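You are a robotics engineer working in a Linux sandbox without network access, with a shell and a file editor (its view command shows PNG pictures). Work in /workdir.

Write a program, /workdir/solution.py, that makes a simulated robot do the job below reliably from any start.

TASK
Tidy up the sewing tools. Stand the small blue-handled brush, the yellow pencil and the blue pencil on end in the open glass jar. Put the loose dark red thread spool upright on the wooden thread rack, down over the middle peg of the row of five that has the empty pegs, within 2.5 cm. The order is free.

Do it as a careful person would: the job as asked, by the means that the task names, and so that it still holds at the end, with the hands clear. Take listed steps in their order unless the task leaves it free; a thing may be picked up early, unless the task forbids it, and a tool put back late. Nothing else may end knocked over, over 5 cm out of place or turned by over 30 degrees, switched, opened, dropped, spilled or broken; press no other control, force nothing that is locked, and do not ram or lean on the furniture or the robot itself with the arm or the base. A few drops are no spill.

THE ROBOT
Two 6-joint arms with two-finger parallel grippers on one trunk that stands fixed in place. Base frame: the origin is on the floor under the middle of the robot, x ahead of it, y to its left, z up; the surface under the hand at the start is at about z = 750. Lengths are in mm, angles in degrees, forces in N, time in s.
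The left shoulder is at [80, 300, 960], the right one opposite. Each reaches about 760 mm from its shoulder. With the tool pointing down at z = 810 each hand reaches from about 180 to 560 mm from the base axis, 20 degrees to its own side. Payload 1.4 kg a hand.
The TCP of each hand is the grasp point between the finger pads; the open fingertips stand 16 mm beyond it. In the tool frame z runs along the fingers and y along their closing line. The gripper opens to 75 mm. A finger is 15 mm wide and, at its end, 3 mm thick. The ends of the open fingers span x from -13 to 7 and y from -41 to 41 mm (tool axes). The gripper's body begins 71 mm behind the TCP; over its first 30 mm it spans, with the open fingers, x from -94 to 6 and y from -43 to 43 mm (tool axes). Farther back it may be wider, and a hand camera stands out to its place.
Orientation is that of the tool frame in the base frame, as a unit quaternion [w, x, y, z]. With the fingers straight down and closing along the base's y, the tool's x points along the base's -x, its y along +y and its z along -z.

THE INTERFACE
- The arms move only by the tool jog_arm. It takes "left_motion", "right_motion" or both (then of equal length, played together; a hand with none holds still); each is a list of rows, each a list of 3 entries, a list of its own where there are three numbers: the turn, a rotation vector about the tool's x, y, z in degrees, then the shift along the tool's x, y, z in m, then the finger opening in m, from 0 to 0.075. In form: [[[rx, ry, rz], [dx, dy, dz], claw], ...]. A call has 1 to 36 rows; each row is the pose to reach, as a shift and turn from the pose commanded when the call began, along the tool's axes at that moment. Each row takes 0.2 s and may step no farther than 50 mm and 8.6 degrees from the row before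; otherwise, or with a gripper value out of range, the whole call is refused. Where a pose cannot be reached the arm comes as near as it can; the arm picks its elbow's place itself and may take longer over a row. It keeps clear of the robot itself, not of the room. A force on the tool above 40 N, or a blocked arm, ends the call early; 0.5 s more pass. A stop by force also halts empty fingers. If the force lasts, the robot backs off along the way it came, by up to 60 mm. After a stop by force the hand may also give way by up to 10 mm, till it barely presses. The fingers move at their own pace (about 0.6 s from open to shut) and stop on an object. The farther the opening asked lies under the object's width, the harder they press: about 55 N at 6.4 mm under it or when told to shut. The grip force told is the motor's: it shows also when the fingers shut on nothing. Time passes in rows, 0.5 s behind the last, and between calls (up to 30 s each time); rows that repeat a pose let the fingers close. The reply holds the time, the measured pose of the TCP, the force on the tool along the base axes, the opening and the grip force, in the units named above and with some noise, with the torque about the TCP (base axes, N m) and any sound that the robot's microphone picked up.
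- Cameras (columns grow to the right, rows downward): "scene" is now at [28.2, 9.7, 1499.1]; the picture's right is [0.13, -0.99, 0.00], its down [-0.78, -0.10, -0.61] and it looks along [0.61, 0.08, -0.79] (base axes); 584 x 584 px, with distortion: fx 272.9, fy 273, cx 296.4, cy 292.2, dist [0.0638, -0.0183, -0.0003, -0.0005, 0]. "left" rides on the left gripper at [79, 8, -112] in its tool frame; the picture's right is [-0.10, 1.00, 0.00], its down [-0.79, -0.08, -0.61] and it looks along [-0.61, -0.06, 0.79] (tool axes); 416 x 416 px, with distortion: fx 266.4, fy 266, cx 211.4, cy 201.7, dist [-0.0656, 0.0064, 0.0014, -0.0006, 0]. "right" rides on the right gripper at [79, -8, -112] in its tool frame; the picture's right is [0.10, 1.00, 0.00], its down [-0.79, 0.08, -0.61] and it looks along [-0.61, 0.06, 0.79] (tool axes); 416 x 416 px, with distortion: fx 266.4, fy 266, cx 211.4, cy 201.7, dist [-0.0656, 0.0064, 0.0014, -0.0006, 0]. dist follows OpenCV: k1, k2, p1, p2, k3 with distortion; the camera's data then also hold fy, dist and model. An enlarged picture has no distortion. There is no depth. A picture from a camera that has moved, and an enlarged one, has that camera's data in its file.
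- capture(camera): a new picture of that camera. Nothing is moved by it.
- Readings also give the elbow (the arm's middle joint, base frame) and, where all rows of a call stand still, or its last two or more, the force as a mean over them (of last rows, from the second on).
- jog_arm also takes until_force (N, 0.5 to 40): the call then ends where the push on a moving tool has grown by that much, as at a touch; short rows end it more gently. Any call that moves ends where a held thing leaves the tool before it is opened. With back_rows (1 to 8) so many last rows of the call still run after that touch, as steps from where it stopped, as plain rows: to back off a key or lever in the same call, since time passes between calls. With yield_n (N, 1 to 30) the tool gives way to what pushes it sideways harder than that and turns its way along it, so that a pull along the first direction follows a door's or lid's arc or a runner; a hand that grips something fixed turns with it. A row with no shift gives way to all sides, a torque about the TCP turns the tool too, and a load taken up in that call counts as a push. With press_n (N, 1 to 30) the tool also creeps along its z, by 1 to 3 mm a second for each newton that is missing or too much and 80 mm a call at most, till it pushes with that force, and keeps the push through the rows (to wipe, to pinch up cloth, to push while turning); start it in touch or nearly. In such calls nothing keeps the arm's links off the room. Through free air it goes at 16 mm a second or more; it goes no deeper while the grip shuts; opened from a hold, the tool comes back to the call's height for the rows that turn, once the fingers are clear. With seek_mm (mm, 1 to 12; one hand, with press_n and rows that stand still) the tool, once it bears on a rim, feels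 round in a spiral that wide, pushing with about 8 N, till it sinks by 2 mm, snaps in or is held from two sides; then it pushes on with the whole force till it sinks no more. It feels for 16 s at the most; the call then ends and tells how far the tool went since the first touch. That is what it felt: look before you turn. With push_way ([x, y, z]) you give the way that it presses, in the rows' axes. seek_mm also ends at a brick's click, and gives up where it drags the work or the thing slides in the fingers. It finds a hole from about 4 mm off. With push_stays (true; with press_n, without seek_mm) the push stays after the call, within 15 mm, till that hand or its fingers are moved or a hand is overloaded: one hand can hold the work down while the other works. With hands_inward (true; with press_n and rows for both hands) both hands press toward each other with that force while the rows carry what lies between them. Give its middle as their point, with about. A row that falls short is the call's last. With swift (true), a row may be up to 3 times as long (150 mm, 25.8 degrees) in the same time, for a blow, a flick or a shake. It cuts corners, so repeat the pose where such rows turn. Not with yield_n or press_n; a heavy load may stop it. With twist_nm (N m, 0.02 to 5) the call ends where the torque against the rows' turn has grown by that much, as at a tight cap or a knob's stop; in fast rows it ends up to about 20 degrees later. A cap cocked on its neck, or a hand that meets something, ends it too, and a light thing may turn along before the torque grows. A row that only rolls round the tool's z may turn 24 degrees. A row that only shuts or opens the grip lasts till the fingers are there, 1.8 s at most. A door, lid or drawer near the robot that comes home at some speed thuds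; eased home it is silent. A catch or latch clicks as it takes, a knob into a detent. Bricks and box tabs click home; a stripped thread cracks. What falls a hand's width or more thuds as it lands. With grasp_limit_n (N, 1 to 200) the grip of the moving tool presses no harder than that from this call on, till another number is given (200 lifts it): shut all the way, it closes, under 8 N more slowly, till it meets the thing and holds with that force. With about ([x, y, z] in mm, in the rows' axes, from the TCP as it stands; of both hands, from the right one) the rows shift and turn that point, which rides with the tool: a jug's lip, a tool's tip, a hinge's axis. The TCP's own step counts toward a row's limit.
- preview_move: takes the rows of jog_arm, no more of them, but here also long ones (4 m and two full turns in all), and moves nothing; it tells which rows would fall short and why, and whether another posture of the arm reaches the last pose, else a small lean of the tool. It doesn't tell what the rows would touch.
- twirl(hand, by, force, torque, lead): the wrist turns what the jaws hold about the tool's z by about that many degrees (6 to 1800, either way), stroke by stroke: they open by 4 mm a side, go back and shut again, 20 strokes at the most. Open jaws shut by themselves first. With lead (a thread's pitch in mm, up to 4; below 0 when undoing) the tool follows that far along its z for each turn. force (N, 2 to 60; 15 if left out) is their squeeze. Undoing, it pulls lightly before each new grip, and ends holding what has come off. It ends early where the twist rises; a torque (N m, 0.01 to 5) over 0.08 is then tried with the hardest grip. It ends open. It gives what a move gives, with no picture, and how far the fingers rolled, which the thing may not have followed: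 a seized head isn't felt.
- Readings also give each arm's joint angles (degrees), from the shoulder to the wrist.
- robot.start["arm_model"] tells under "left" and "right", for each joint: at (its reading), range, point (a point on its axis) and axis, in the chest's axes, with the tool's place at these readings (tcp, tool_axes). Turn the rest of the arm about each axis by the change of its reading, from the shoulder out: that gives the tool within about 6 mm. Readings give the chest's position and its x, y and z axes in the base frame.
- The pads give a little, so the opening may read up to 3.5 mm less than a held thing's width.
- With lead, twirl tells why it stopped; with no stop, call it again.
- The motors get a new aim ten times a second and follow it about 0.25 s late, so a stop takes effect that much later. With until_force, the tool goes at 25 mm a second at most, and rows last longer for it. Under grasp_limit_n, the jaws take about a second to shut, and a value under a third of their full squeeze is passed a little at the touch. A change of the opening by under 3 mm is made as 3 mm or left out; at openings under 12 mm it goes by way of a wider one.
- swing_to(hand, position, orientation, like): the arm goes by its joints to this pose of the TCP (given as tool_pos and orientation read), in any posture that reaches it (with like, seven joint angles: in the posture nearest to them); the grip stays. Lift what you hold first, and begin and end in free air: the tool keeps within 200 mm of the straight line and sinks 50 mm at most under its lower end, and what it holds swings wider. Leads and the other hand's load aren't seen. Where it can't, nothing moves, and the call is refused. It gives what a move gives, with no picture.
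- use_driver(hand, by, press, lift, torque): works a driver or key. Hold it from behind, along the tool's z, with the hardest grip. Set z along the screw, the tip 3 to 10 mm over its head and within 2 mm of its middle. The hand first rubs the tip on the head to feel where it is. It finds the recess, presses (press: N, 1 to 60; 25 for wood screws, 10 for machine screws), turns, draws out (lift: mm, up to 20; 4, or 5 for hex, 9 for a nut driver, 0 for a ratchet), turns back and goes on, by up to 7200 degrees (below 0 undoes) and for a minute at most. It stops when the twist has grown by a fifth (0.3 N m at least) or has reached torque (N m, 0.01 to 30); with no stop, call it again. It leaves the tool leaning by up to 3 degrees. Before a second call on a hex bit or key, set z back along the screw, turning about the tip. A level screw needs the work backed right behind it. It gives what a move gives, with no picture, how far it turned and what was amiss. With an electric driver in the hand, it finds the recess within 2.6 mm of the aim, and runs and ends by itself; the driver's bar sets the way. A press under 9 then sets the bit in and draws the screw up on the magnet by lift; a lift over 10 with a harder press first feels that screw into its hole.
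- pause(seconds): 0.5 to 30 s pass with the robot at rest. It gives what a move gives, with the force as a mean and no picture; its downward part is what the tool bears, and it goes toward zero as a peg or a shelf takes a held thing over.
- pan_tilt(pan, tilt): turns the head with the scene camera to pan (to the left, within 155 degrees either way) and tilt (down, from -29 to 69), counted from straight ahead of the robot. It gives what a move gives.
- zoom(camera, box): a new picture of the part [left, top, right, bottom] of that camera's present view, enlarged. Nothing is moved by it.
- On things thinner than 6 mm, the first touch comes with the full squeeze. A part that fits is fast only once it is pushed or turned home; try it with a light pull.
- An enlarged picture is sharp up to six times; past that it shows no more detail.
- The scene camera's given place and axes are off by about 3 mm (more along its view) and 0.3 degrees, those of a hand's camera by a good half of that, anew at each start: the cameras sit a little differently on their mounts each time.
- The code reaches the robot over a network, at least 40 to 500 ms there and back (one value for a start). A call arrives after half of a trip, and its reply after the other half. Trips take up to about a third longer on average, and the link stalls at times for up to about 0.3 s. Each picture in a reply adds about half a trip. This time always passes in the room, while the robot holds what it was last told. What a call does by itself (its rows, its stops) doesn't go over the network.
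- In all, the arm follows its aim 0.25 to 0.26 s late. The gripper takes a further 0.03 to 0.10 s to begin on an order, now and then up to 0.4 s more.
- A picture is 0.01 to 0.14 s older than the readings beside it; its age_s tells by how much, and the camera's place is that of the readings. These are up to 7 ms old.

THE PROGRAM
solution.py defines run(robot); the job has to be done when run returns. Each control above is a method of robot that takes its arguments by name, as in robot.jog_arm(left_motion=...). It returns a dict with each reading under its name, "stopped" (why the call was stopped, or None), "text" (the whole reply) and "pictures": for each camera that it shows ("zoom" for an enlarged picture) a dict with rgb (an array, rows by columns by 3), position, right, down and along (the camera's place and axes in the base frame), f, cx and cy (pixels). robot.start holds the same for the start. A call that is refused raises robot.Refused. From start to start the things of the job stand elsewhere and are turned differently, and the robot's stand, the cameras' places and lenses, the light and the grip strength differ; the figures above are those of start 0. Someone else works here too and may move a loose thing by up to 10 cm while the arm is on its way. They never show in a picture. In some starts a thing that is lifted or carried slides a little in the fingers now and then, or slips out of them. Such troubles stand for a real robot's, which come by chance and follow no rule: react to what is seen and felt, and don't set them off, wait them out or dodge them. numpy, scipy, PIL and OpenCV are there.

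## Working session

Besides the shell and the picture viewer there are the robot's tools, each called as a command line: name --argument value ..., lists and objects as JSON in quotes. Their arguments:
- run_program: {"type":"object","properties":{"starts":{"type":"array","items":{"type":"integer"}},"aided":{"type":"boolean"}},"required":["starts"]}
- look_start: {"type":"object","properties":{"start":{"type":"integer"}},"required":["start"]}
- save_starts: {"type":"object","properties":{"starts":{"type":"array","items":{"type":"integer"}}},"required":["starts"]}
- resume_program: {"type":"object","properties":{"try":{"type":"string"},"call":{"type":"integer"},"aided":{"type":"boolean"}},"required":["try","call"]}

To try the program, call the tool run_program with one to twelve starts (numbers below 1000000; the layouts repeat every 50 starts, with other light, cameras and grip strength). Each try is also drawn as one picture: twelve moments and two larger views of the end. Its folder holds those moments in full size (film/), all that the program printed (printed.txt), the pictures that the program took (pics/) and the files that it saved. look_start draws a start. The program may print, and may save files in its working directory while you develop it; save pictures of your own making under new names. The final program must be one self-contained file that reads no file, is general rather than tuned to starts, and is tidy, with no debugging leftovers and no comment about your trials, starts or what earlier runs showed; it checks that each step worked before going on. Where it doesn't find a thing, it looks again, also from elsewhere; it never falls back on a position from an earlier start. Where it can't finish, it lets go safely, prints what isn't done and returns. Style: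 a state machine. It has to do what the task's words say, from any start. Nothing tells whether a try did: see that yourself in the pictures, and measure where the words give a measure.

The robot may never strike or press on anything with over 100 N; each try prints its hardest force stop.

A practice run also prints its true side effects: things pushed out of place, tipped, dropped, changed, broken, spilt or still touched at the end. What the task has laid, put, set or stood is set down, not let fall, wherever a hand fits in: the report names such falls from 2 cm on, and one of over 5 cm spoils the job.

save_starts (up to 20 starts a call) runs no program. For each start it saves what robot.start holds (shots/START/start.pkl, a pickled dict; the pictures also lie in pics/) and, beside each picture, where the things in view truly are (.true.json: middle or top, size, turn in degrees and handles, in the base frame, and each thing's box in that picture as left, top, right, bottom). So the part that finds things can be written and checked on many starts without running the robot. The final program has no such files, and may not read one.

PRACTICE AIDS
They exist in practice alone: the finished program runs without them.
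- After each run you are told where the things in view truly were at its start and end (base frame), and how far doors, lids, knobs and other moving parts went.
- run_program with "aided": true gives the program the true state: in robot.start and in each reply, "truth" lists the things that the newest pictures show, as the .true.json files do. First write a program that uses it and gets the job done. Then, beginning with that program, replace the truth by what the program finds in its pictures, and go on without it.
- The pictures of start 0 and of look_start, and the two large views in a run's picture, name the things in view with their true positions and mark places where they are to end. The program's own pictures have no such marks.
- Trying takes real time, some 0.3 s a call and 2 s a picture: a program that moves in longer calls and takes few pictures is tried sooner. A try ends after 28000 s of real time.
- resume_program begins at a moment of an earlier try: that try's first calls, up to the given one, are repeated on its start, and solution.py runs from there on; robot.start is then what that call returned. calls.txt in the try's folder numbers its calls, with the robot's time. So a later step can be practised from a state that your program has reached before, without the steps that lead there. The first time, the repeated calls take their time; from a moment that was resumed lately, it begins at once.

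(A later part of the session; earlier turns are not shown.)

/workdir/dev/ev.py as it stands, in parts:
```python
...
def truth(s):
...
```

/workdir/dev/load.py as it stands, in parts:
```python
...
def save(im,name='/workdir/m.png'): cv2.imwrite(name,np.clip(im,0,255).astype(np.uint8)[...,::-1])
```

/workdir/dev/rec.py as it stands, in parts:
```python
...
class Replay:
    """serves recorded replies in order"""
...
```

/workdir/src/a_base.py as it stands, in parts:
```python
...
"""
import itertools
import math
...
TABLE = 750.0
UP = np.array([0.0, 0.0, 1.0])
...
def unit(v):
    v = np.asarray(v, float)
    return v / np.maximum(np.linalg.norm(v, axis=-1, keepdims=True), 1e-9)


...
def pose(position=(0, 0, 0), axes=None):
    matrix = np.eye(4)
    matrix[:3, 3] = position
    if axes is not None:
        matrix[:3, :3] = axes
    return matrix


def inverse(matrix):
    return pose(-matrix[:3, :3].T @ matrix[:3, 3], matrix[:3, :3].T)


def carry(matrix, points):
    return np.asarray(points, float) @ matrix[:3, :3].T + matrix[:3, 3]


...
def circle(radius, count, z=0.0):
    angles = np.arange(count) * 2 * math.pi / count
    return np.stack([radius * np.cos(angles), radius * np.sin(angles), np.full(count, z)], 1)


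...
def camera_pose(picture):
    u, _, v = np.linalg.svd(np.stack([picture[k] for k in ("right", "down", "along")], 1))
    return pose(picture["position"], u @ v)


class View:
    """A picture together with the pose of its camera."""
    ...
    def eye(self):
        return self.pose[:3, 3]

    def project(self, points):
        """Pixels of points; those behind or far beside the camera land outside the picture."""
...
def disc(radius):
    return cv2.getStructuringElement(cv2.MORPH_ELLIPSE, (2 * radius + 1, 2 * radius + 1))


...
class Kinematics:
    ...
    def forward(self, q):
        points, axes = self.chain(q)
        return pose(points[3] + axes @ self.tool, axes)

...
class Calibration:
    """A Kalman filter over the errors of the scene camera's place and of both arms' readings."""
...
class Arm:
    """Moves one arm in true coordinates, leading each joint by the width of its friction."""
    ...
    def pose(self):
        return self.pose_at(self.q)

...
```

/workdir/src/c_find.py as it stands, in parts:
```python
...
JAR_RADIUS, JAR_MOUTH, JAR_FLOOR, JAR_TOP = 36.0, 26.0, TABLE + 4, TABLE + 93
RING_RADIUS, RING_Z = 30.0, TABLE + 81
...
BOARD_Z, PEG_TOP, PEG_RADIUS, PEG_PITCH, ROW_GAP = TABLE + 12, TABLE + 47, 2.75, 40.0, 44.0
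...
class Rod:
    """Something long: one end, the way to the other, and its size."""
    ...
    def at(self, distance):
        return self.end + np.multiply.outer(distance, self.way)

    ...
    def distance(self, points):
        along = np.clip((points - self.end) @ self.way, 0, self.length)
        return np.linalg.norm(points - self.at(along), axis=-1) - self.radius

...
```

```bash
cd /workdir && cat src/b_sight.py src/c_find.py
```

```text
# ------------------------------------------------------------------------------- the cameras

class Sight:
    """Takes pictures, keeps the map of the table and calibrates the arms against it."""

    MAP_ROWS, MAP_COLUMNS = (220, 840), (-520, 520)
    MAP_SPOTS = [(x, y, TABLE) for x in (400, 660) for y in (-390, -130, 130, 390)]

    def __init__(self, robot, calibration):
        self.robot, self.calibration = robot, calibration
        self.whole = robot.start["pictures"]["scene"]
        self.map = self.map_grain = self.map_bare = None
        self.wood = {}
        self.last_posture = {}

    def aim_head(self, pan=0.0, tilt=55.0):
        self.robot.pan_tilt(pan=pan, tilt=tilt)
        self.whole = self.robot.capture(camera="scene")["pictures"]["scene"]

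    def placed(self, picture):
        return View(picture, self.calibration.scene_pose(camera_pose(picture)))

    def zoom(self, camera, whole, point, radius):
        half = whole.focal[0] * radius / np.linalg.norm(point - whole.eye)
        half = int(min(half, whole.size.min() / 2 - 1))
        u, v = np.clip(np.rint(whole.project(point)), half, whole.size - 1 - half).astype(int).tolist()
        reply = self.robot.zoom(camera=camera, box=[u - half, v - half, u + half, v + half])
        return reply["pictures"]["zoom"]

    def scene(self, point, radius=180):
        """An enlarged scene picture round a point."""
        return self.placed(self.zoom("scene", self.placed(self.whole), np.array(point, float), radius))

    def survey(self):
        return [self.scene(spot) for spot in self.MAP_SPOTS]

    def make_map(self, views):
        as_told = [View(view.picture, camera_pose(view.picture)) for view in views]
        self.map = Sheet(as_told, pose(UP * TABLE), self.MAP_ROWS, self.MAP_COLUMNS)
        self.map_eye = as_told[0].pose
        tone = tones(blur(self.map.rgb, 1.2))
        x, y = self.map.points[..., 0], self.map.points[..., 1]
        self.wood["scene"] = np.median(tone[self.map.seen & (abs(x - 470) < 110) & (abs(y) < 350)], 0)
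        self.map_bare = self.map.seen & self.woodlike(tone, self.wood["scene"])
        self.map_grain = self.grain(self.map.rgb, shrink(self.map_bare, 2))

    @staticmethod
    def woodlike(tone, wood):
        light, red, green = np.moveaxis(tone - wood, -1, 0)
        return (light > -0.65) & (light < 0.5) & (abs(red) < 0.09) & (abs(green) < 0.11)

    @staticmethod
    def grain(rgb, valid):
        """The fine texture of the valid cells, brought to an even contrast."""
        weight = valid.astype(np.float32)

        def smooth(image, sigma):
            return blur(image * weight, sigma) / np.maximum(blur(weight, sigma), 1e-3)

        light = tones(rgb)[..., 0]
        fine = np.clip(smooth(light, 1.2) - smooth(light, 6), -0.06, 0.06)
        return fine / np.sqrt(smooth(fine * fine, 10) + 1e-5) * weight

    def hand(self, arm):
        """A picture of the hand's camera, and whether the table's grain confirmed its pose."""
        picture = self.robot.capture(camera=arm.side)["pictures"][arm.side]
        q = self.posture(arm, picture)
        matched = self.align(arm, picture, q)
        return View(picture, self.calibration.hand_camera(arm, q)), matched

    def closer(self, arm, view, point, radius):
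        """An enlarged hand picture round a point, from where view was taken."""
        picture = self.zoom(arm.side, view, np.array(point, float), radius)
        return View(picture, self.calibration.hand_camera(arm, self.posture(arm, picture)))

    @staticmethod
    def posture(arm, picture):
        q = arm.kin.solve(camera_pose(picture) @ inverse(arm.mount))
        return arm.q if q is None else q

    def align(self, arm, picture, q):
        cal = self.calibration
        first = arm.side not in self.last_posture
        if not first:
            cal.forget_slack(arm.side, np.linalg.norm(q - self.last_posture[arm.side]) + 0.2 * DEG)
            self.last_posture[arm.side] = q
        for twist in (0, 3, -3, 6, -6) if first else (0,):
            state = cal.state.copy()
            state[cal.ARM[arm.side].start + 5] += twist * DEG
            passes = [(42, 28), (12, 22), (5, 20)] if first else [(14, 24), (5, 20)]
            fit = self.fit_grain(arm, picture, q, state, passes)
            if fit is not None:
                cal.state, cal.covariance = fit
                self.last_posture[arm.side] = q
                return True
        return False

    def fit_grain(self, arm, picture, q, state, passes):
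        cal = self.calibration
        for reach, half in passes:
            view = View(picture, cal.hand_camera(arm, q, state))
            scene = cal.scene_pose(self.map_eye, state)
            found = self.match_grain(arm.side, view, scene, reach, half)
            if len(found[0]) < 12:
                return None
            hand_rays, scene_rays, sharpness = found

            def residual(x):
                ends = [meet_level(eye[:3, 3], rays @ eye[:3, :3].T, TABLE)[:, :2]
                        for eye, rays in ((cal.hand_camera(arm, q, x), hand_rays),
                                          (cal.scene_pose(self.map_eye, x), scene_rays))]
                return np.einsum("nij,nj->ni", sharpness, ends[0] - ends[1]).ravel()

            scales = np.geomspace(reach / 3, 0.6, 8 if reach > 20 else 4)
            state, covariance = robust_fit(residual, state, cal.state, cal.covariance, scales)
        agreeing = np.abs(residual(state)).reshape(-1, 2).max(1) < 0.7
        return (state, covariance) if agreeing.sum() >= 20 and agreeing.mean() > 0.6 else None

    def match_grain(self, side, view, scene, reach, half):
        """Patches of bare table found in both the hand picture and the map, as pairs of rays."""
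        def map_rays(points):
            return (points - self.map_eye[:3, 3]) @ self.map_eye[:3, :3]

        points = meet_level(scene[:3, 3], map_rays(self.map.points) @ scene[:3, :3].T, TABLE)
        pixels = view.project(points)
        near = np.linalg.norm(points - view.eye, axis=-1) < min(380, 3.2 * (view.eye[2] - TABLE))
        valid = self.map_bare & near & (view.margin(pixels) > 3) & (pixels[..., 1] < 0.7 * view.size[1])
        clear = valid & (pixels[..., 1] < 0.38 * view.size[1])
        pairs = []
        if clear.sum() > 2000:
            rgb = view.sample(pixels)
            tone = tones(blur(rgb, 1.2))
            wood = np.median(tone[clear], 0)
            self.wood.setdefault(side, wood)
            valid = shrink(valid & self.woodlike(tone, wood), 2)
            texture = self.grain(rgb, valid)
            cover = cv2.blur(valid.astype(np.float32), (2 * half + 1, 2 * half + 1))
            edge = reach + half
            spots = np.argwhere((valid & (cover > 0.7))[edge:-edge:12, edge:-edge:12]) * 12 + edge
            for i, j in spots:
                peak = self.best_shift(self.map_grain[i - edge:i + edge + 1, j - edge:j + edge + 1],
                                       texture[i - half:i + half + 1, j - half:j + half + 1])
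                if peak is not None:
                    pairs.append((pixels[i, j], self.map.place([i, j] + peak[0] - reach), peak[1]))
        if not pairs:
            return [], [], []
        pixels, places, sharpness = (np.array(column) for column in zip(*pairs))
        return view.local_rays(pixels), map_rays(places), sharpness

    @staticmethod
    def best_shift(region, patch):
        """Where patch fits region best, and a matrix that weighs a miss by the peak's sharpness."""
        score = cv2.matchTemplate(region, patch, cv2.TM_CCOEFF_NORMED)
        i, j = np.unravel_index(score.argmax(), score.shape)
        if score[i, j] < 0.45 or min(i, j) == 0 or max(i, j) == len(score) - 1:
            return None
        s = score[i - 1:i + 2, j - 1:j + 2].astype(float)
        mixed = (s[0, 2] + s[2, 0] - s[0, 0] - s[2, 2]) / 4
        bend = np.array([[2 * s[1, 1] - s[0, 1] - s[2, 1], mixed], [mixed, 2 * s[1, 1] - s[1, 0] - s[1, 2]]])
        values, vectors = np.linalg.eigh(bend)
        if values[0] < 1e-4:
            return None
        offset = np.linalg.solve(bend, [(s[2, 1] - s[0, 1]) / 2, (s[1, 2] - s[1, 0]) / 2])
        return [i, j] + np.clip(offset, -1, 1), (vectors * np.sqrt(values / values[1])).T


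# ---------------------------------------------------------------------------- finding things

def ramp(value, low, high):
    return np.clip((value - low) / (high - low), 0, 1).astype(np.float32)


class Colours:
    """How much each cell of an image has each colour, judged against the table's wood."""

    def __init__(self, rgb, wood):
        light, red, green = np.moveaxis(tones(blur(rgb, 0.7)) - wood, -1, 0)
        red_level = light + (2 * red + green) / 3
        self.blue = ramp(-green, 0.26, 0.42) * ramp(-red, 0.25, 0.42)
        self.yellow = ramp(green - red, 0.4, 0.7) * ramp(light, -0.9, -0.6)
        self.gold = ramp(green - red, 0.1, 0.5)
        self.orange = ramp(green, 0.15, 0.3) * ramp(red, 0.03, 0.12) * ramp(light, -0.4, -0.2)
        self.pink = ramp(red - green, 0.15, 0.3) * ramp(red_level, -0.2, 0.1)
        self.dark_red = ramp(red, 0.55, 0.85) * ramp(-red_level, -0.55, -0.35)
        self.white = ramp(light, 0.2, 0.5) * ramp(-abs(red + 0.1), -0.3, -0.2) * ramp(-green, -0.25, -0.1)
        self.black = ramp(-light, 0.5, 0.9)
        self.light = light


@dataclass(frozen=True)
class Kind:
    """A pencil or brush, measured from its butt: the painted part and the marked end."""
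    name: str
    length: float
    width: float
    paint: str
    painted: tuple
    mark: str
    marked: tuple


BRUSH = Kind("brush", 102, 10, "blue", (0, 75), "black", (84, 100))
YELLOW_PENCIL = Kind("yellow pencil", 172, 8, "yellow", (22, 157), "pink", (1, 9))
BLUE_PENCIL = Kind("blue pencil", 172, 8, "blue", (22, 157), "pink", (1, 9))
STICKS = (BRUSH, YELLOW_PENCIL, BLUE_PENCIL)
STICK_Z = TABLE + 4

JAR_RADIUS, JAR_MOUTH, JAR_FLOOR, JAR_TOP = 36.0, 26.0, TABLE + 4, TABLE + 93
RING_RADIUS, RING_Z = 30.0, TABLE + 81

SPOOL_RADIUS, SPOOL_LENGTH, THREAD_RADIUS, FLANGE, HOLE_RADIUS = 14.5, 56.0, 13.3, 3.0, 3.7
BOARD_Z, PEG_TOP, PEG_RADIUS, PEG_PITCH, ROW_GAP = TABLE + 12, TABLE + 47, 2.75, 40.0, 44.0


@dataclass
class Rod:
    """Something long: one end, the way to the other, and its size."""
    end: np.ndarray
    way: np.ndarray
    length: float
    radius: float

    def at(self, distance):
        return self.end + np.multiply.outer(distance, self.way)

    @property
    def middle(self):
        return self.at(self.length / 2)

    def moved(self, matrix):
        return Rod(carry(matrix, self.end), matrix[:3, :3] @ self.way, self.length, self.radius)

    def reversed(self):
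        return Rod(self.at(self.length), -self.way, self.length, self.radius)

    def distance(self, points):
        along = np.clip((points - self.end) @ self.way, 0, self.length)
        return np.linalg.norm(points - self.at(along), axis=-1) - self.radius

    def apart(self, other):
        """How far the ends of two rods are from each other, whichever way round they lie."""
        return min(max(np.linalg.norm(self.end - rod.end),
                       np.linalg.norm(self.at(self.length) - rod.at(rod.length)))
                   for rod in (other, other.reversed()))


def main_line(points):
    middle = points.mean(0)
    return middle, np.linalg.eigh(np.cov((points - middle).T))[1][:, 1]


def thin_lines(mask):
    """Straight thin streaks in a mask, the fullest first."""
    wide = cv2.morphologyEx(mask.astype(np.uint8), cv2.MORPH_OPEN, disc(8)) > 0
    points = np.argwhere(mask & ~wide).astype(float)

    def on(line):
        offset = points - line[0]
        return (abs(offset @ [-line[1][1], line[1][0]]) < 5.5) & (abs(offset @ line[1]) < 120)

    for _ in range(8):
        if len(points) < 60:
            return
        patches = [points[np.linalg.norm(points - seed, axis=1) < 25]
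                   for seed in points[::max(1, len(points) // 60)]]
        lines = [main_line(patch) for patch in patches if len(patch) > 20]
        if not lines:
            return
        line = max(lines, key=lambda candidate: on(candidate).sum())
        for _ in range(3):
            if on(line).sum() > 10:
                line = main_line(points[on(line)])
        yield line
        points = points[~on(line)]


def find_stick(sheet, wood, kind, hidden=None, expected=None):
    """The stick of that kind that lies in the sheet's plane, from its butt, or None.

    With an expected place, a part of the stick is enough, provided it lies near that place.
    """
    colours = Colours(sheet.rgb, wood)
    seen = sheet.seen if hidden is None else sheet.seen & ~hidden
    paint, mark = getattr(colours, kind.paint) * seen, getattr(colours, kind.mark) * seen
    along, across = np.arange(-220, 221), np.arange(-11, 12)
    core, flank = abs(across) <= 3, abs(across) >= 9
    place = np.arange(-25, kind.length + 25)
    body = (place >= kind.painted[0]) & (place < kind.painted[1])
    cap = (place >= kind.marked[0]) & (place < kind.marked[1])
    best, best_score = None, 0.0
    for middle, axis in thin_lines(paint > 0.5):
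        for way in (axis, -axis):
            points = sheet.place(middle + along[:, None, None] * way
                                 + across[None, :, None] * [-way[1], way[0]])
            visible = sheet.at(seen, points)[:, core].mean(1) > 0.6
            strip = sheet.at(paint, points)
            beside = strip[:, flank].mean(1)
            painted = np.clip(np.sort(strip[:, core], 1)[:, -3:].mean(1) - beside, 0, 1)
            glare = sheet.at(colours.white, points)[:, core].max(1)
            marked = sheet.at(mark, points)[:, core].mean(1)

            def total(values, part):
                return np.correlate(values * visible, part.astype(float), "valid")

            shown = total(np.ones(len(along)), body)
            score = (total(np.maximum(painted, 0.7 * glare) - 0.45, body) - total(painted, ~body)
                     + 2 * total(marked - 0.3, cap))
            good = score > 0.28 * shown
            butts = sheet.place(middle + (along[:len(score), None] - place[0]) * way)
            direction = sheet.plane[:3, :2] @ way
            if expected is None:
                good &= shown > 0.6 * body.sum()
            else:
                off = np.linalg.norm(butts + direction * kind.length / 2 - expected.middle, axis=1)
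                good &= (shown >= 20) & (off < 60) & (direction @ expected.way > 0.6)
                score = score - 0.05 * off
            score = score * good
            if score.max() > best_score:
                best_score = score.max()
                best = Rod(butts[score.argmax()], direction, kind.length, kind.width / 2)
    return best


def band(inner, outer, size):
    """A kernel that averages over a ring."""
    radius = np.hypot(*np.mgrid[-size:size + 1, -size:size + 1])
    kernel = ramp(radius, inner - 0.5, inner + 0.5) - ramp(radius, outer - 0.5, outer + 0.5)
    return kernel / kernel.sum()


def peaks(sheet, score, least, spacing):
    """The sheet's local best points that score at least so much, the best first."""
    found = []
    top = (score >= cv2.dilate(score, disc(spacing))) & (score > least) & shrink(sheet.seen, 2)
    for i, j in sorted(np.argwhere(top[1:-1, 1:-1]) + 1, key=lambda cell: -score[tuple(cell)]):
        s = score[i - 1:i + 2, j - 1:j + 2]
        fine = [0.5 * (b - a) / max(2 * m - a - b, 1e-6) for a, m, b in (s[:, 1], s[1])]
        found.append(sheet.place(np.add([i, j], fine)))
    return found


def find_jar(sheet, wood):
    """The middle of the gold ring round the jar's neck, in a sheet at the ring's height."""
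    gold = Colours(sheet.rgb, wood).gold * sheet.seen
    thin = cv2.morphologyEx(gold, cv2.MORPH_TOPHAT, disc(4))
    ring = band(RING_RADIUS - 1.5, RING_RADIUS + 1.5, int(RING_RADIUS) + 3)
    found = peaks(sheet, cv2.filter2D(ramp(thin, 0.1, 0.5), -1, ring), 0.4, 20)
    return level(found[0], TABLE) if found else None


def spool_tops(sheet, wood):
    """White discs of a spool's size with a dark hole, in a sheet at their height."""
    colours = Colours(sheet.rgb, wood)
    rim, outside = (cv2.filter2D(colours.white, -1, band(*ring, 20)) for ring in ((12, 14), (16, 18)))
    face, hole = (cv2.filter2D(colours.light, -1, band(*ring, 20)) for ring in ((5, 13), (-1, 3)))
    return peaks(sheet, (rim - 0.7 * outside) * ramp(face - hole, 0.15, 0.6), 0.4, 8)


def find_rack(views, wood, rows, columns):
    """The frame at the foot of the middle peg of the open row, its x toward the full row."""
    tops = np.array(spool_tops(Sheet(views, pose(UP * (BOARD_Z + SPOOL_LENGTH)), rows, columns), wood))
    board = Sheet(views, pose(UP * BOARD_Z), rows, columns)
    orange = Colours(board.rgb, wood).orange
    steps = np.arange(-2, 3)[:, None] * PEG_PITCH
    best, best_score = None, 0.5
    for a, b in itertools.permutations(tops, 2):
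        if abs(np.linalg.norm(b - a) - 4 * PEG_PITCH) > 6:
            continue
        gaps = np.linalg.norm(((a + b) / 2 + steps * unit(b - a))[:, None] - tops, axis=-1)
        if (gaps.min(1) < 4).sum() < 4:
            continue
        back = np.cross(unit(b - a), UP)
        frame = pose(level((a + b) / 2 - ROW_GAP * back, BOARD_Z), turn(UP * bearing(back)))
        strip = np.array([(x, y, 0) for x in (-19, -16, -10) for y in range(-90, 91, 5)])
        score = board.at(orange, carry(frame, strip)).mean()
        if score > best_score:
            best, best_score = frame, score
    return best


def spool_skin(spool, eye):
    """Points of a spool that face the eye: on the thread, and on the white end."""
    toward = eye - spool.middle
    side = unit(np.cross(spool.way, toward))
    front = np.cross(side, spool.way)
    angles = np.linspace(-1.2, 1.2, 7)[:, None]
    thread = (spool.at(np.linspace(FLANGE + 2, SPOOL_LENGTH - FLANGE - 3, 8))[:, None]
              + THREAD_RADIUS * (np.cos(angles) * front + np.sin(angles) * side))
    face = spool.at(SPOOL_LENGTH * (toward @ spool.way > 0))
    rings = np.vstack([circle(r, 12) for r in (7.0, SPOOL_RADIUS - 1.5)])
    return thread.reshape(-1, 3), face + rings[:, :1] * front + rings[:, 1:2] * side


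def find_spool(sheet, wood, eye, taken=()):
    """The dark red spool, standing or lying, that is at none of the taken places, or None."""
    colours = Colours(sheet.rgb, wood)
    red, white = blur(colours.dark_red * sheet.seen, 1.5), blur(colours.white * sheet.seen, 1.5)
    _, _, stats, middles = cv2.connectedComponentsWithStats((red > 0.5).astype(np.uint8))
    shifts = np.array([(x, y, 0) for x in range(-16, 17) for y in range(-16, 17)])
    best, best_score = None, 1.25
    for middle in middles[1:][stats[1:, cv2.CC_STAT_AREA] > 250]:
        ray = sheet.place(middle[::-1]) - eye
        guesses = [(SPOOL_LENGTH / 2, UP)] + [(SPOOL_RADIUS, heading(a * DEG)) for a in range(0, 180, 6)]
        for height, way in guesses:
            guess = Rod(meet_level(eye, ray, TABLE + height) - way * SPOOL_LENGTH / 2, way,
                        SPOOL_LENGTH, SPOOL_RADIUS)
            thread, face = (meet_level(eye, skin + shifts[:, None] - eye, sheet.plane[2, 3])
                            for skin in spool_skin(guess, eye))
            score = sheet.at(red, thread).mean(1) + sheet.at(white - red, face).mean(1)
            spool = guess.moved(pose(shifts[score.argmax()]))
            if score.max() > best_score and all(np.linalg.norm((spool.middle - p)[:2]) > 22 for p in taken):
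                best, best_score = spool, score.max()
    return best
```

```bash
cd /workdir && cat dev/rec.py dev/collect.py dev/load.py dev/ev.py dev/mm.py dev/t_find.py; ls runs
```

```text
import pickle, sys, time, numpy as np
class Rec:
    """wraps robot, records all calls"""
    def __init__(s,robot):
        s._r=robot; s.start=robot.start; s.Refused=robot.Refused; s.calls=[]; s.tag=''
    def __getattr__(s,n):
        f=getattr(s._r,n)
        def g(**k):
            r=f(**k); s.calls.append(dict(name=n,args=k,reply=r,tag=s.tag)); return r
        return g
    def save(s): pickle.dump(dict(start=s.start,calls=s.calls),open('rec.pkl','wb'))
class Replay:
    """serves recorded replies in order"""
    class Refused(Exception): pass
    def __init__(s,run):
        d=pickle.load(open(run+'/rec.pkl','rb')); s.start=d['start']; s.calls=d['calls']; s.i=0; s.tag=''
    def __getattr__(s,n):
        def g(**k):
            while s.calls[s.i]['name']!=n: s.i+=1
            s.i+=1; return s.calls[s.i-1]['reply']
        return g
    def pics(s,tag=None):
        return [(c['tag'],c['args']['camera'],list(c['reply']['pictures'].values())[0]) for c in s.calls if c['name'] in('capture','zoom') and (tag is None or c['tag']==tag)]
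    def save(s): pass
sys.path.insert(0,'/workdir/dev')
from rec import *
np.set_printoptions(precision=2,suppress=True,linewidth=200)
def run(robot):
    if not isinstance(robot,Replay): sys.stdout=open('out.txt','w'); robot=Rec(robot)
    try: main(robot)
    finally: robot.save(); sys.stdout.flush()
def main(robot):
    cal=Calibration(); arms={s:Arm(robot,s,cal) for s in('left','right')}; S=Sight(robot,cal)
    def go(a,T):
        q0=a.q; q=a.solve(T); assert a.kin.room(q)>0,(T,q)
        a.follow([q0+(q-q0)*t for t in np.linspace(.1,1,10)])
    def park(a): go(a,pose([230,-470*a.kin.sense,1000],tool_axes(-a.kin.sense*45*DEG,10*DEG)))
    for a in arms.values(): park(a)
    S.aim_head(); robot.tag='map'; S.make_map(S.survey())
    for side,a in arms.items():
        m=a.kin.sense
        for x,y,z,yaw,pitch in [(420,-260,880,0,0),(430,-200,880,70,-15),(420,-300,880,-60,-15),(480,-280,890,20,35),(400,-150,870,20,-10),(520,-250,900,45,50),(380,-250,870,0,-20)]:
            robot.tag='cal'; T=pose([x,y*m,z],tool_axes(yaw*m*DEG,pitch*DEG))
            if a.kin.room(a.solve(T))<3: print('skip',x,y,z); continue
            go(a,T); m0=a.miss(T); n=len(robot.calls); a.settle(T,.4); m1=a.miss(T); n=len(robot.calls)-n
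            t=time.time(); before=a.pose; v,ok=S.hand(a); d=inverse(before)@a.pose; e=inverse(a.read_pose())@a.pose
            print(side,ok,'miss %.1f %.1f n%d'%(m0,m1,n),'update',d[:3,3],cv2.Rodrigues(d[:3,:3])[0].ravel()/DEG,'total %.1f mm %.1f deg'%(np.linalg.norm(e[:3,3]),np.linalg.norm(cv2.Rodrigues(e[:3,:3])[0])/DEG),'t%.1f'%(time.time()-t))
        o=cal.state[cal.ARM[side]]; print(' off',o[:6]/DEG,'flex',o[12:16]/DEG,'mount',o[16:19],o[19:]/DEG,'scene',cal.state[:3],cal.state[3:6]/DEG)
        park(a)
import sys,glob,pickle,time; sys.path.insert(0,'/workdir/dev')
exec('\n'.join(open(f).read() for f in sorted(glob.glob('/workdir/src/*.py'))))
from rec import *
from ev import *
np.set_printoptions(precision=2,suppress=True,linewidth=200)
def save(im,name='/workdir/m.png'): cv2.imwrite(name,np.clip(im,0,255).astype(np.uint8)[...,::-1])
import json,numpy as np
def truth(s):
    th={}
    for c in ['scene','left','right']:
        for t in json.load(open(f'/workdir/shots/{s%50}/pics/000_{c}.true.json'))['things']:
            th[(t['name'],tuple(t.get('centre',t.get('top'))))]=t
    out={}
    for (n,c),t in th.items(): out.setdefault(n,[]).append(t)
    return out
import sys,cv2,numpy as np
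# usage: mm.py cols size files...
cols=int(sys.argv[1]); S=int(sys.argv[2]); ims=[]
for f in sys.argv[3:]:
    im=cv2.imread(f); s=S/max(im.shape[:2]); im=cv2.resize(im,None,fx=s,fy=s,interpolation=cv2.INTER_AREA if s<1 else cv2.INTER_CUBIC)
    o=np.zeros((S,S,3),np.uint8); o[:im.shape[0],:im.shape[1]]=im[:S,:S]
    p=f.split('/'); cv2.putText(o,(p[-3][-9:] if len(p)>2 else '')+' '+p[-1][:-4],(3,12),0,0.4,(0,255,255),1); ims.append(o)
while len(ims)%cols: ims.append(np.zeros((S,S,3),np.uint8))
cv2.imwrite('/workdir/m.png',np.vstack([np.hstack(ims[i:i+cols]) for i in range(0,len(ims),cols)]))
exec(open('/workdir/dev/load.py').read())
K=pickle.load(open('/workdir/dev/views.pkl','rb'))
for s,k in K.items():
    V=[View(*v) for v in k['V']]; w=k['wood']['scene']; T=truth(s); rc=(Sight.MAP_ROWS,Sight.MAP_COLUMNS); t=time.time()
    sh=Sheet(V,pose(UP*STICK_Z),*rc); out=[]
    for kind in STICKS:
        r=find_stick(sh,w,kind)
        if r is None: out.append(kind.name+' NONE'); continue
        t0=min(T['lint brush'] if kind is BRUSH else T['pencil'],key=lambda t:np.linalg.norm(t['centre']-r.middle))
        out.append(f"{(r.middle-t0['centre'])[:2].round()} {(bearing(r.way)/DEG-t0['yaw']+180)%360-180:.0f}")
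    j=find_jar(Sheet(V,pose(UP*RING_Z),*rc),w); rk=find_rack(V,w,*rc); sp=find_spool(sh,w,V[0].eye)
    print(s,out,'jar',None if j is None else (j-T['button jar'][0]['centre'])[:2].round(),'rack',None if rk is None else ((rk[:3,3]-T['free thread peg'][0]['top']).round(1),round(bearing(rk[:3,0])/DEG,1)),'spool',sp and (sp.end.round(),sp.way),'%.1fs'%(time.time()-t))
    # ring size / height from scene + hand views
    best=[]
    for z in range(824,842,2):
        shs=[Sheet.around(V,level(T['button jar'][0]['centre'],z),60)]+[Sheet.around([View(p,P)],level(T['button jar'][0]['centre'],z),60) for c,p,P in k['H'] if c=='right']
        G=[ramp(cv2.morphologyEx(Colours(x.rgb,w).gold*x.seen,cv2.MORPH_TOPHAT,disc(4)),.1,.5) for x in shs]
        for r in np.arange(27,34,.5): best.append((sum(cv2.filter2D(g,-1,band(r-1.5,r+1.5,38)) for g in G).max(),z,r))
    print('   ring',max(best))
002_start1
004_start0
005_start0
005_start3
006_start0
007_start0
008_start1
008_start16
008_start29
008_start4
008_start5
008_start8
```

View /workdir/start0/pics/000_scene.png

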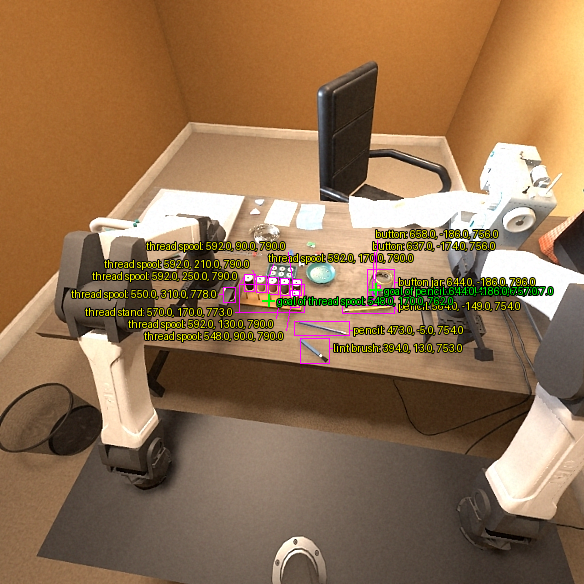

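```bash
cd /workdir && python3 -c "
import json
d=json.load(open('shots/0/pics/000_scene.true.json'))
for t in d['things']: print({k:v for k,v in t.items() if k!='box'})
print([k for k in d])
"; ls runs/006_start0 runs/006_start0/pics runs/007_start0 runs/007_start0/pics
```

```text
{'name': 'lint brush', 'centre': [394.0, 13.0, 753.0], 'size': [102.0, 10.0, 7.0], 'yaw': -124.0, 'tilt': 0, 'foot_top_z': [750.0, 757.0]}
{'name': 'button jar', 'centre': [644.0, -186.0, 796.0], 'size': [72.0, 72.0, 93.0], 'yaw': 91.0, 'tilt': 0, 'foot_top_z': [750.0, 843.0]}
{'name': 'pencil', 'centre': [473.0, -5.0, 754.0], 'size': [172.0, 8.0, 8.0], 'yaw': 82.0, 'tilt': 0, 'foot_top_z': [750.0, 758.0]}
{'name': 'pencil', 'centre': [564.0, -149.0, 754.0], 'size': [172.0, 8.0, 8.0], 'yaw': -76.0, 'tilt': 0, 'foot_top_z': [750.0, 758.0]}
{'name': 'thread spool', 'centre': [550.0, 310.0, 778.0], 'size': [29.0, 29.0, 56.0], 'yaw': 90.0, 'tilt': 0, 'foot_top_z': [750.0, 806.0]}
{'name': 'free thread peg', 'top': [548.0, 170.0, 762.0], 'size': [32.0, 32.0], 'yaw': -90.0}
{'name': 'thread spool', 'centre': [592.0, 250.0, 790.0], 'size': [29.0, 29.0, 56.0], 'yaw': 129.0, 'tilt': 0, 'foot_top_z': [762.0, 818.0]}
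{'name': 'thread spool', 'centre': [592.0, 210.0, 790.0], 'size': [29.0, 29.0, 56.0], 'yaw': 46.0, 'tilt': 0, 'foot_top_z': [762.0, 818.0]}
{'name': 'thread stand', 'centre': [570.0, 170.0, 773.0], 'size': [210.0, 90.0, 47.0], 'yaw': -90.0, 'tilt': 0, 'foot_top_z': [750.0, 797.0]}
{'name': 'thread spool', 'centre': [592.0, 170.0, 790.0], 'size': [29.0, 29.0, 56.0], 'yaw': -161.0, 'tilt': 0, 'foot_top_z': [762.0, 818.0]}
{'name': 'thread spool', 'centre': [592.0, 130.0, 790.0], 'size': [29.0, 29.0, 56.0], 'yaw': -27.0, 'tilt': 0, 'foot_top_z': [762.0, 818.0]}
{'name': 'thread spool', 'centre': [548.0, 90.0, 790.0], 'size': [29.0, 29.0, 56.0], 'yaw': -61.0, 'tilt': 0, 'foot_top_z': [762.0, 818.0]}
{'name': 'button', 'centre': [637.0, -198.0, 756.0], 'size': [19.0, 19.0, 3.0], 'yaw': 85.0, 'tilt': 0, 'foot_top_z': [754.0, 757.0]}
{'name': 'button', 'centre': [637.0, -174.0, 756.0], 'size': [19.0, 19.0, 3.0], 'yaw': 89.0, 'tilt': 0, 'foot_top_z': [754.0, 757.0]}
{'name': 'thread spool', 'centre': [592.0, 90.0, 790.0], 'size': [29.0, 29.0, 56.0], 'yaw': -136.0, 'tilt': 0, 'foot_top_z': [762.0, 818.0]}
{'name': 'button', 'centre': [658.0, -186.0, 756.0], 'size': [19.0, 19.0, 3.0], 'yaw': 35.0, 'tilt': 0, 'foot_top_z': [754.0, 757.0]}
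['time_s', 'things']
runs/006_start0:
calls.txt
film
film.png
log.pkl
out.txt
pics
printed.txt
rec.pkl
solution.py
t

runs/006_start0/pics:
000_left.json
000_left.png
000_right.json
000_right.png
000_scene.json
000_scene.png
004_scene.json
004_scene.png
005_zoom.json
005_zoom.png
006_zoom.json
006_zoom.png
007_zoom.json
007_zoom.png
008_zoom.json
008_zoom.png
009_zoom.json
009_zoom.png
010_zoom.json
010_zoom.png
015_right.json
015_right.png
016_zoom.json
016_zoom.png
020_right.json
020_right.png
021_zoom.json
021_zoom.png
026_left.json
026_left.png
027_zoom.json
027_zoom.png
029_left.json
029_left.png
030_zoom.json
030_zoom.png
035_left.json
035_left.png
036_zoom.json
036_zoom.png

runs/007_start0:
calls.txt
film
film.png
log.pkl
out.txt
pics
printed.txt
solution.py

runs/007_start0/pics:
000_left.json
000_left.png
000_right.json
000_right.png
000_scene.json
000_scene.png
003_scene.json
003_scene.png
006_zoom.json
006_zoom.png
007_zoom.json
007_zoom.png
011_zoom.json
011_zoom.png
012_zoom.json
012_zoom.png
016_right.json
016_right.png
018_right.json
018_right.png
020_right.json
020_right.png
021_zoom.json
021_zoom.png
```

```bash
cd /workdir && python3 dev/mm.py 3 520 runs/006_start0/pics/{016_zoom,020_right,021_zoom,026_left,027_zoom,029_left,030_zoom,035_left,036_zoom}.png
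```

```text
(no output)
```

View /workdir/m.png

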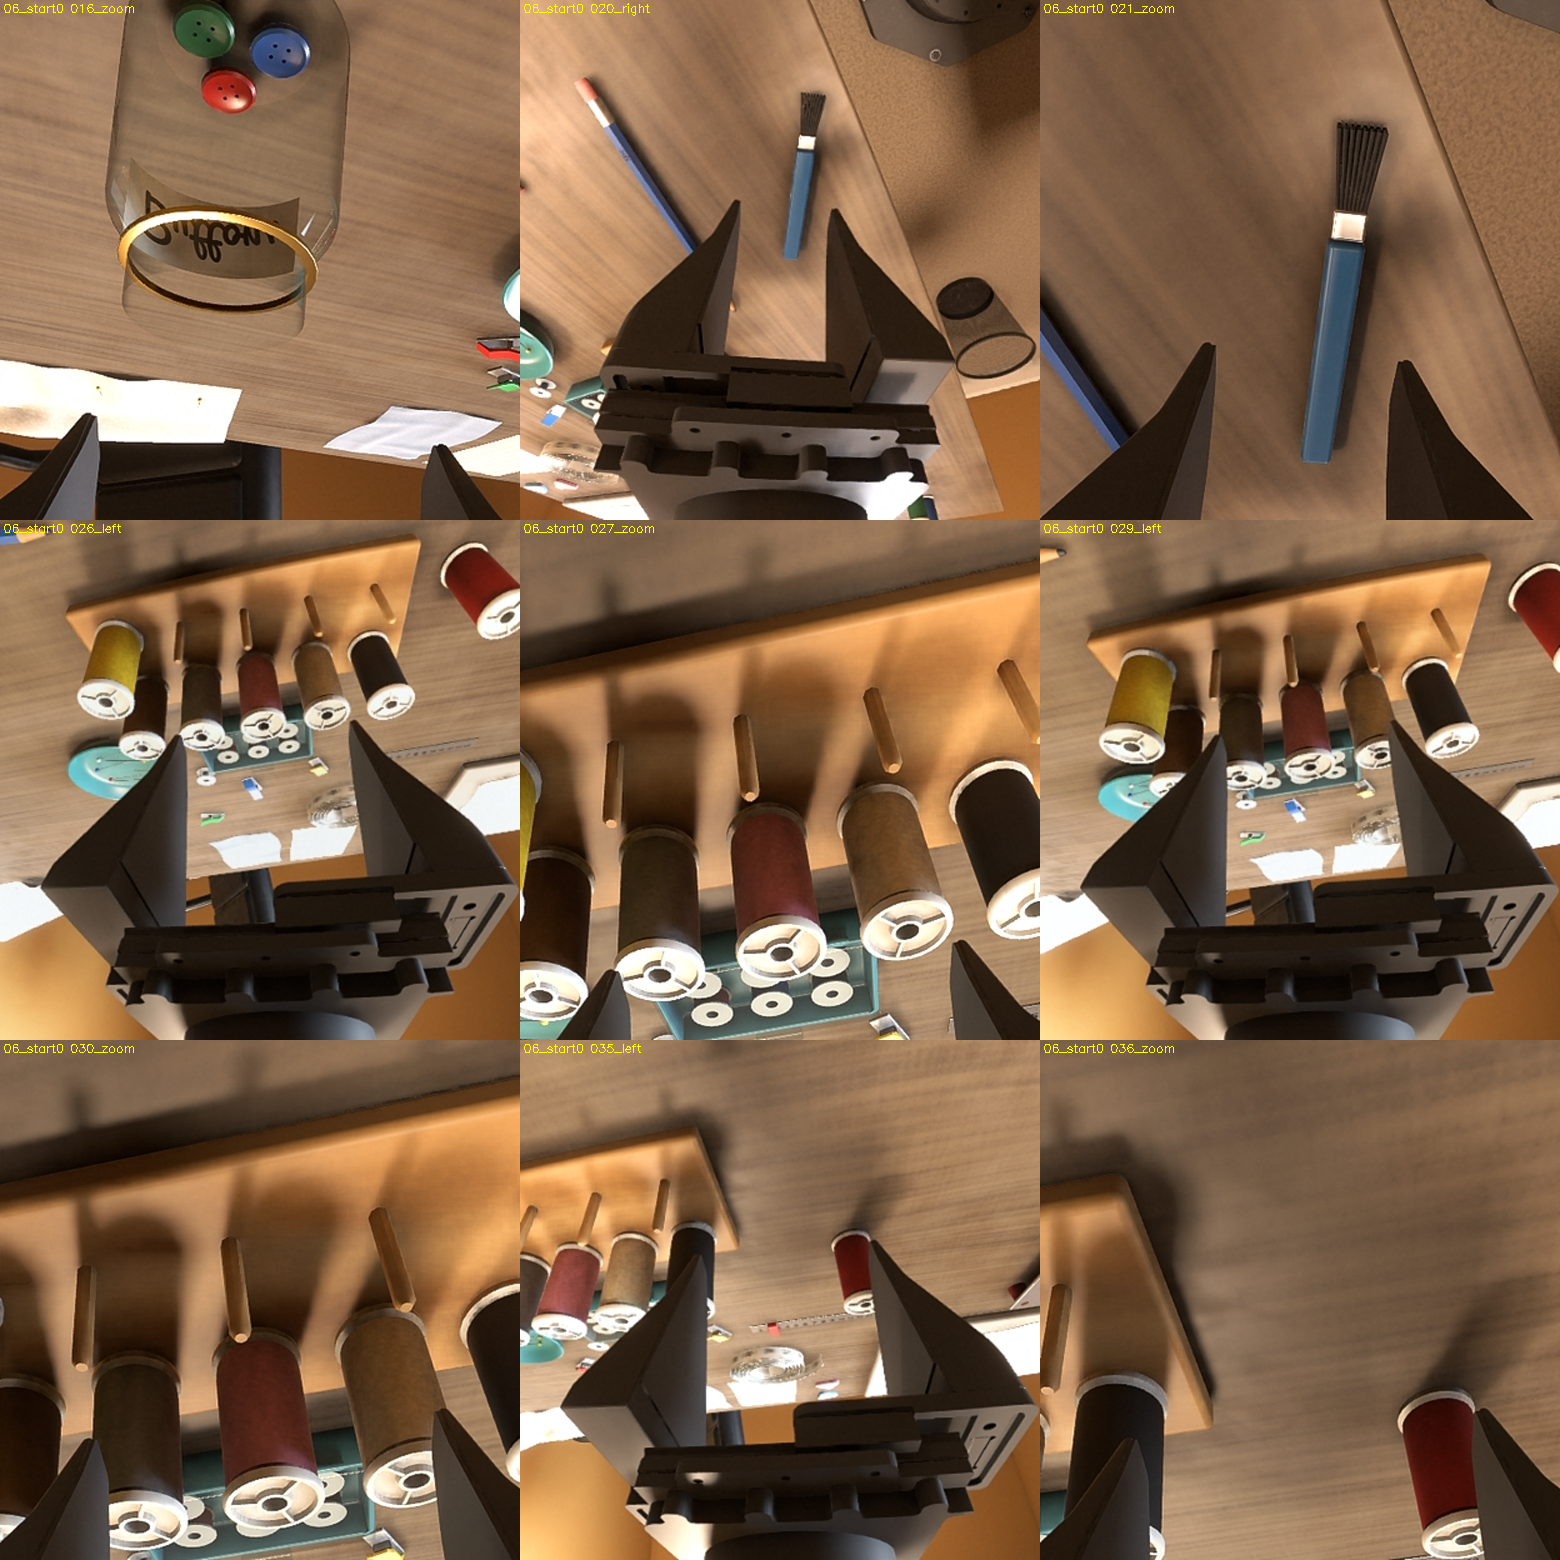

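```bash
cd /workdir && python3 - <<'E'
import re
s=open('src/c_find.py').read()
s=s.replace("RING_RADIUS, RING_Z = 30.0, TABLE + 81","RING_RADIUS, RING_Z = 28.5, TABLE + 76")
s=s.replace('''    def distance(self, points):
        along = np.clip((points - self.end) @ self.way, 0, self.length)
        return np.linalg.norm(points - self.at(along), axis=-1) - self.radius
''','''    def distance(self, points):
        """How far points lie outside the cylinder; below zero inside it."""
        offset = points - self.end
        along = offset @ self.way
        radial = np.sqrt(np.maximum((offset * offset).sum(-1) - along * along, 0)) - self.radius
        axial = np.abs(along - self.length / 2) - self.length / 2
        return np.where((radial > 0) & (axial > 0), np.hypot(radial, axial), np.maximum(radial, axial))

    def skin(self):
        """Points on the cylinder's surface."""
        side = unit(np.cross(self.way, np.eye(3)[np.abs(self.way).argmin()]))
        ring = circle(self.radius, 8)[:, :2] @ [side, np.cross(self.way, side)]
        return (self.at(np.linspace(0, self.length, 12))[:, None] + ring).reshape(-1, 3)
''')
open('src/c_find.py','w').write(s)
E
cat > src/d_plan.py <<'E'
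# ---------------------------------------------------------------------------------- planning

FINGER_TIP = 15.0


def solid(first, second, step):
    """Points that fill the space between two rectangles, each given as x0, x1, y0, y1, z."""
    def spread(low, high):
        return np.linspace(low, high, 1 + math.ceil(np.max(np.abs(np.subtract(high, low))) / step))

    return np.array([(x, y, z) for x0, x1, y0, y1, z in spread(first, second)
                     for x in spread(x0, x1) for y in spread(y0, y1)])


@functools.lru_cache(maxsize=None)
def hand_parts(opening):
    """Convex pieces of the hand in the tool frame: fingers, body, motor, camera and wrist."""
    profile = [(FINGER_TIP, -4, 3), (0, -16, 5), (-15, -29, 7), (-30, -42, 12), (-45, -62, 20), (-60, -97, 28)]
    parts = []
    for side in (-1, 1):
        cuts = [(front, 6.5, side * opening / 2, side * (opening / 2 + thick), z) for z, front, thick in profile]
        parts += [solid(a, b, 6 if a[4] >= 0 else 12) for a, b in zip(cuts, cuts[1:])]
    boxes = [(-97, 6.5, 46, -60, -92), (-72, -16, 28, -92, -150), (-14, 80, 12, -118, -134),
             (74, 103, 24, -109, -139)]
    parts += [solid((x0, x1, -y, y, z0), (x0, x1, -y, y, z1), 15) for x0, x1, y, z0, z1 in boxes]
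    parts.append(np.vstack([circle(80, 24, z) for z in (-165, -200, -235)]) + [-44, 0, 0])
    return parts


@functools.lru_cache(maxsize=None)
def hand_points(opening):
    return np.vstack(hand_parts(opening))


def hand_cover(view, arm, margin=2.5):
    """The pixels of a picture that the arm's hand hides, widened by a margin in mm."""
    mask = np.zeros(view.rgb.shape[:2], np.uint8)
    for part in hand_parts(round(arm.opening)):
        points = carry(arm.pose, part)
        depth = (points - view.eye) @ view.pose[:3, 2]
        if depth.min() > 25:
            outline = cv2.convexHull(np.rint(view.project(points)).astype(np.int32))
            cv2.fillConvexPoly(mask, outline, 1)
            cv2.polylines(mask, [outline], True, 1, math.ceil(2 * margin * view.focal[0] / depth.mean()))
    return mask


class World:
    """Where things are, and how far a set of points keeps from them."""

    def __init__(self):
        self.rack = self.jar = None
        self.things = {}
        self.spools = []

    def obstacles(self, without=None):
        rods = [rod for kind, rod in self.things.items() if kind != without and rod is not None]
        if self.jar is not None:
            rods += [Rod(self.jar, UP, RING_Z - TABLE, JAR_RADIUS), Rod(self.jar, UP, JAR_TOP - TABLE, RING_RADIUS)]
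        if self.rack is not None:
            rods += [Rod(carry(self.rack, [0, k * PEG_PITCH, 0]), UP, PEG_TOP - BOARD_Z, PEG_RADIUS)
                     for k in range(-2, 3)]
        return rods + self.spools

    def clearance(self, points, without=None):
        """The least distance from the points to anything on the table, up to 40 mm."""
        least = 40.0
        for rod in self.obstacles(without):
            near = points[points[:, 2] < max(rod.end[2], rod.at(rod.length)[2]) + 40]
            least = rod.distance(near).min(initial=least)
        if self.rack is not None:
            local = carry(inverse(self.rack), points) - [ROW_GAP / 2, 0, 0]
            outside = np.maximum(np.abs(local) * [1, 1, 0] + local * UP - [45, 105, 0], 0)
            least = min(least, np.linalg.norm(outside, axis=1).min())
        return least
E
sed -i 's/^import itertools/import functools\nimport itertools/' src/a_base.py
cat > dev/t_mask.py <<'E'
exec(open('/workdir/dev/load.py').read())
import json
from PIL import Image
R=Replay('/workdir/runs/008_start1'); cal=Calibration(); ims=[]
for side in('left','right'):
    a=Arm(R,side,cal); a.pose_at=lambda q,a=a:a.kin.forward(q)
    p=R.start['pictures'][side]; v=View(p,camera_pose(p)); m=hand_cover(v,a)
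    im=v.rgb.copy(); e=m-cv2.erode(m,disc(1)); im[e>0]=(0,255,0); ims.append(cv2.resize(im,None,fx=1.6,fy=1.6))
print(len(hand_points(30)))
save(np.hstack(ims))
for s in range(30):
    T=truth(s); print(s,'jar',T['button jar'][0]['centre'][:2],'peg',T['free thread peg'][0]['top'][:2],'brush',[(t['centre'][:2],t['yaw']) for t in T['lint brush']],'pen',[(t['centre'][:2],t['yaw']) for t in T['pencil']])
E
python3 dev/t_mask.py | sed 's/\.0//g'
```

```text
1170
0 jar [644, -186] peg [548, 170] brush [([394, 13], -124)] pen [([473, -5], 82), ([564, -149], -76)]
1 jar [658, -227] peg [498, 120] brush [([364, -58], -34)] pen [([531, -91], 71), ([546, -291], 90)]
2 jar [652, -204] peg [498, 120] brush [([333, -77], 42)] pen [([416, 17], -106), ([502, -355], -9)]
3 jar [549, -207] peg [448, 170] brush [([360, 33], 139)] pen [([377, -34], 179), ([443, -297], 13)]
4 jar [588, -206] peg [498, 120] brush [([348, -83], -76)] pen [([451, -161], 103), ([489, -335], 119)]
5 jar [657, -250] peg [498, 70] brush [([471, -95], 52)] pen [([395, -139], 82), ([457, -308], 78)]
6 jar [552, -127] peg [448, 170] brush [([370, -15], 85)] pen [([412, -37], -96), ([502, -312], -24)]
7 jar [587, -197] peg [498, 120] brush [([356, -70], 2)] pen [([401, -34], -174), ([443, -282], -19)]
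8 jar [541, -202] peg [498, 170] brush [([416, -163], -37)] pen [([383, -14], 101), ([537, -287], 9)]
9 jar [619, -180] peg [548, 120] brush [([428, -51], -88)] pen [([484, 66], -76), ([507, -213], 68)]
10 jar [720, -180] peg [548, 170] brush [([389, -155], -122)] pen [([475, -23], 166), ([543, -297], -70)]
11 jar [611, -240] peg [498, 70] brush [([334, -174], -55)] pen [([471, -208], -101), ([548, -370], 20)]
12 jar [583, -136] peg [498, 170] brush [([356, -111], -50)] pen [([471, -5], 90), ([489, -286], 106)]
13 jar [561, -213] peg [498, 120] brush [([519, -64], 147)] pen [([387, -105], -98), ([497, -290], -177)]
14 jar [536, -132] peg [498, 120] brush [([366, -84], 95)] pen [([471, -55], 90), ([495, -341], 99)]
15 jar [588, -221] peg [498, 120] brush [([357, -102], 166)] pen [([471, -55], 90), ([527, -274], 94)]
16 jar [650, -210] peg [498, 120] brush [([493, -148], -121)] pen [([459, -61], 2), ([540, -346], -49)]
17 jar [566, -227] peg [498, 170] brush [([406, -79], -146)] pen [([391, 55], -41), ([500, -200], -90)]
18 jar [734, -210] peg [548, 120] brush [([466, -84], -85)] pen [([508, -117], -81), ([544, -279], -153)]
19 jar [602, -154] peg [498, 120] brush [([382, -113], -31)] pen [([473, -126], 93), ([541, -342], -153)]
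20 jar [647, -167] peg [498, 120] brush [([408, -62], 117)] pen [([471, -55], 90), ([503, -301], 24)]
21 jar [629, -224] peg [498, 70] brush [([364, -158], -22)] pen [([471, -105], 90), ([549, -375], -98)]
22 jar [678, -167] peg [548, 120] brush [([415, -86], 139)] pen [([521, -55], 90)]
23 jar [603, -222] peg [498, 170] brush [([530, -43], 66)] pen [([379, -65], 66), ([463, -195], -12)]
24 jar [602, -225] peg [448, 120] brush [([309, -122], -139)] pen [([380, -54], -172), ([405, -288], -23)]
25 jar [614, -267] peg [498, 70] brush [([368, -195], 141)] pen [([469, -174], 94), ([513, -397], 80)]
26 jar [642, -197] peg [548, 70] brush [([531, -145], 7)] pen [([479, -98], 10), ([600, -301], 28)]
27 jar [635, -153] peg [498, 170] brush [([355, -66], -81)] pen [([468, -73], -101), ([527, -268], -68)]
28 jar [578, -169] peg [548, 120] brush [([445, -154], 26)] pen [([418, -45], 154), ([522, -317], -98)]
29 jar [551, -182] peg [448, 170] brush [([345, -105], 20)] pen [([363, 105], 99), ([454, -322], 169)]
```

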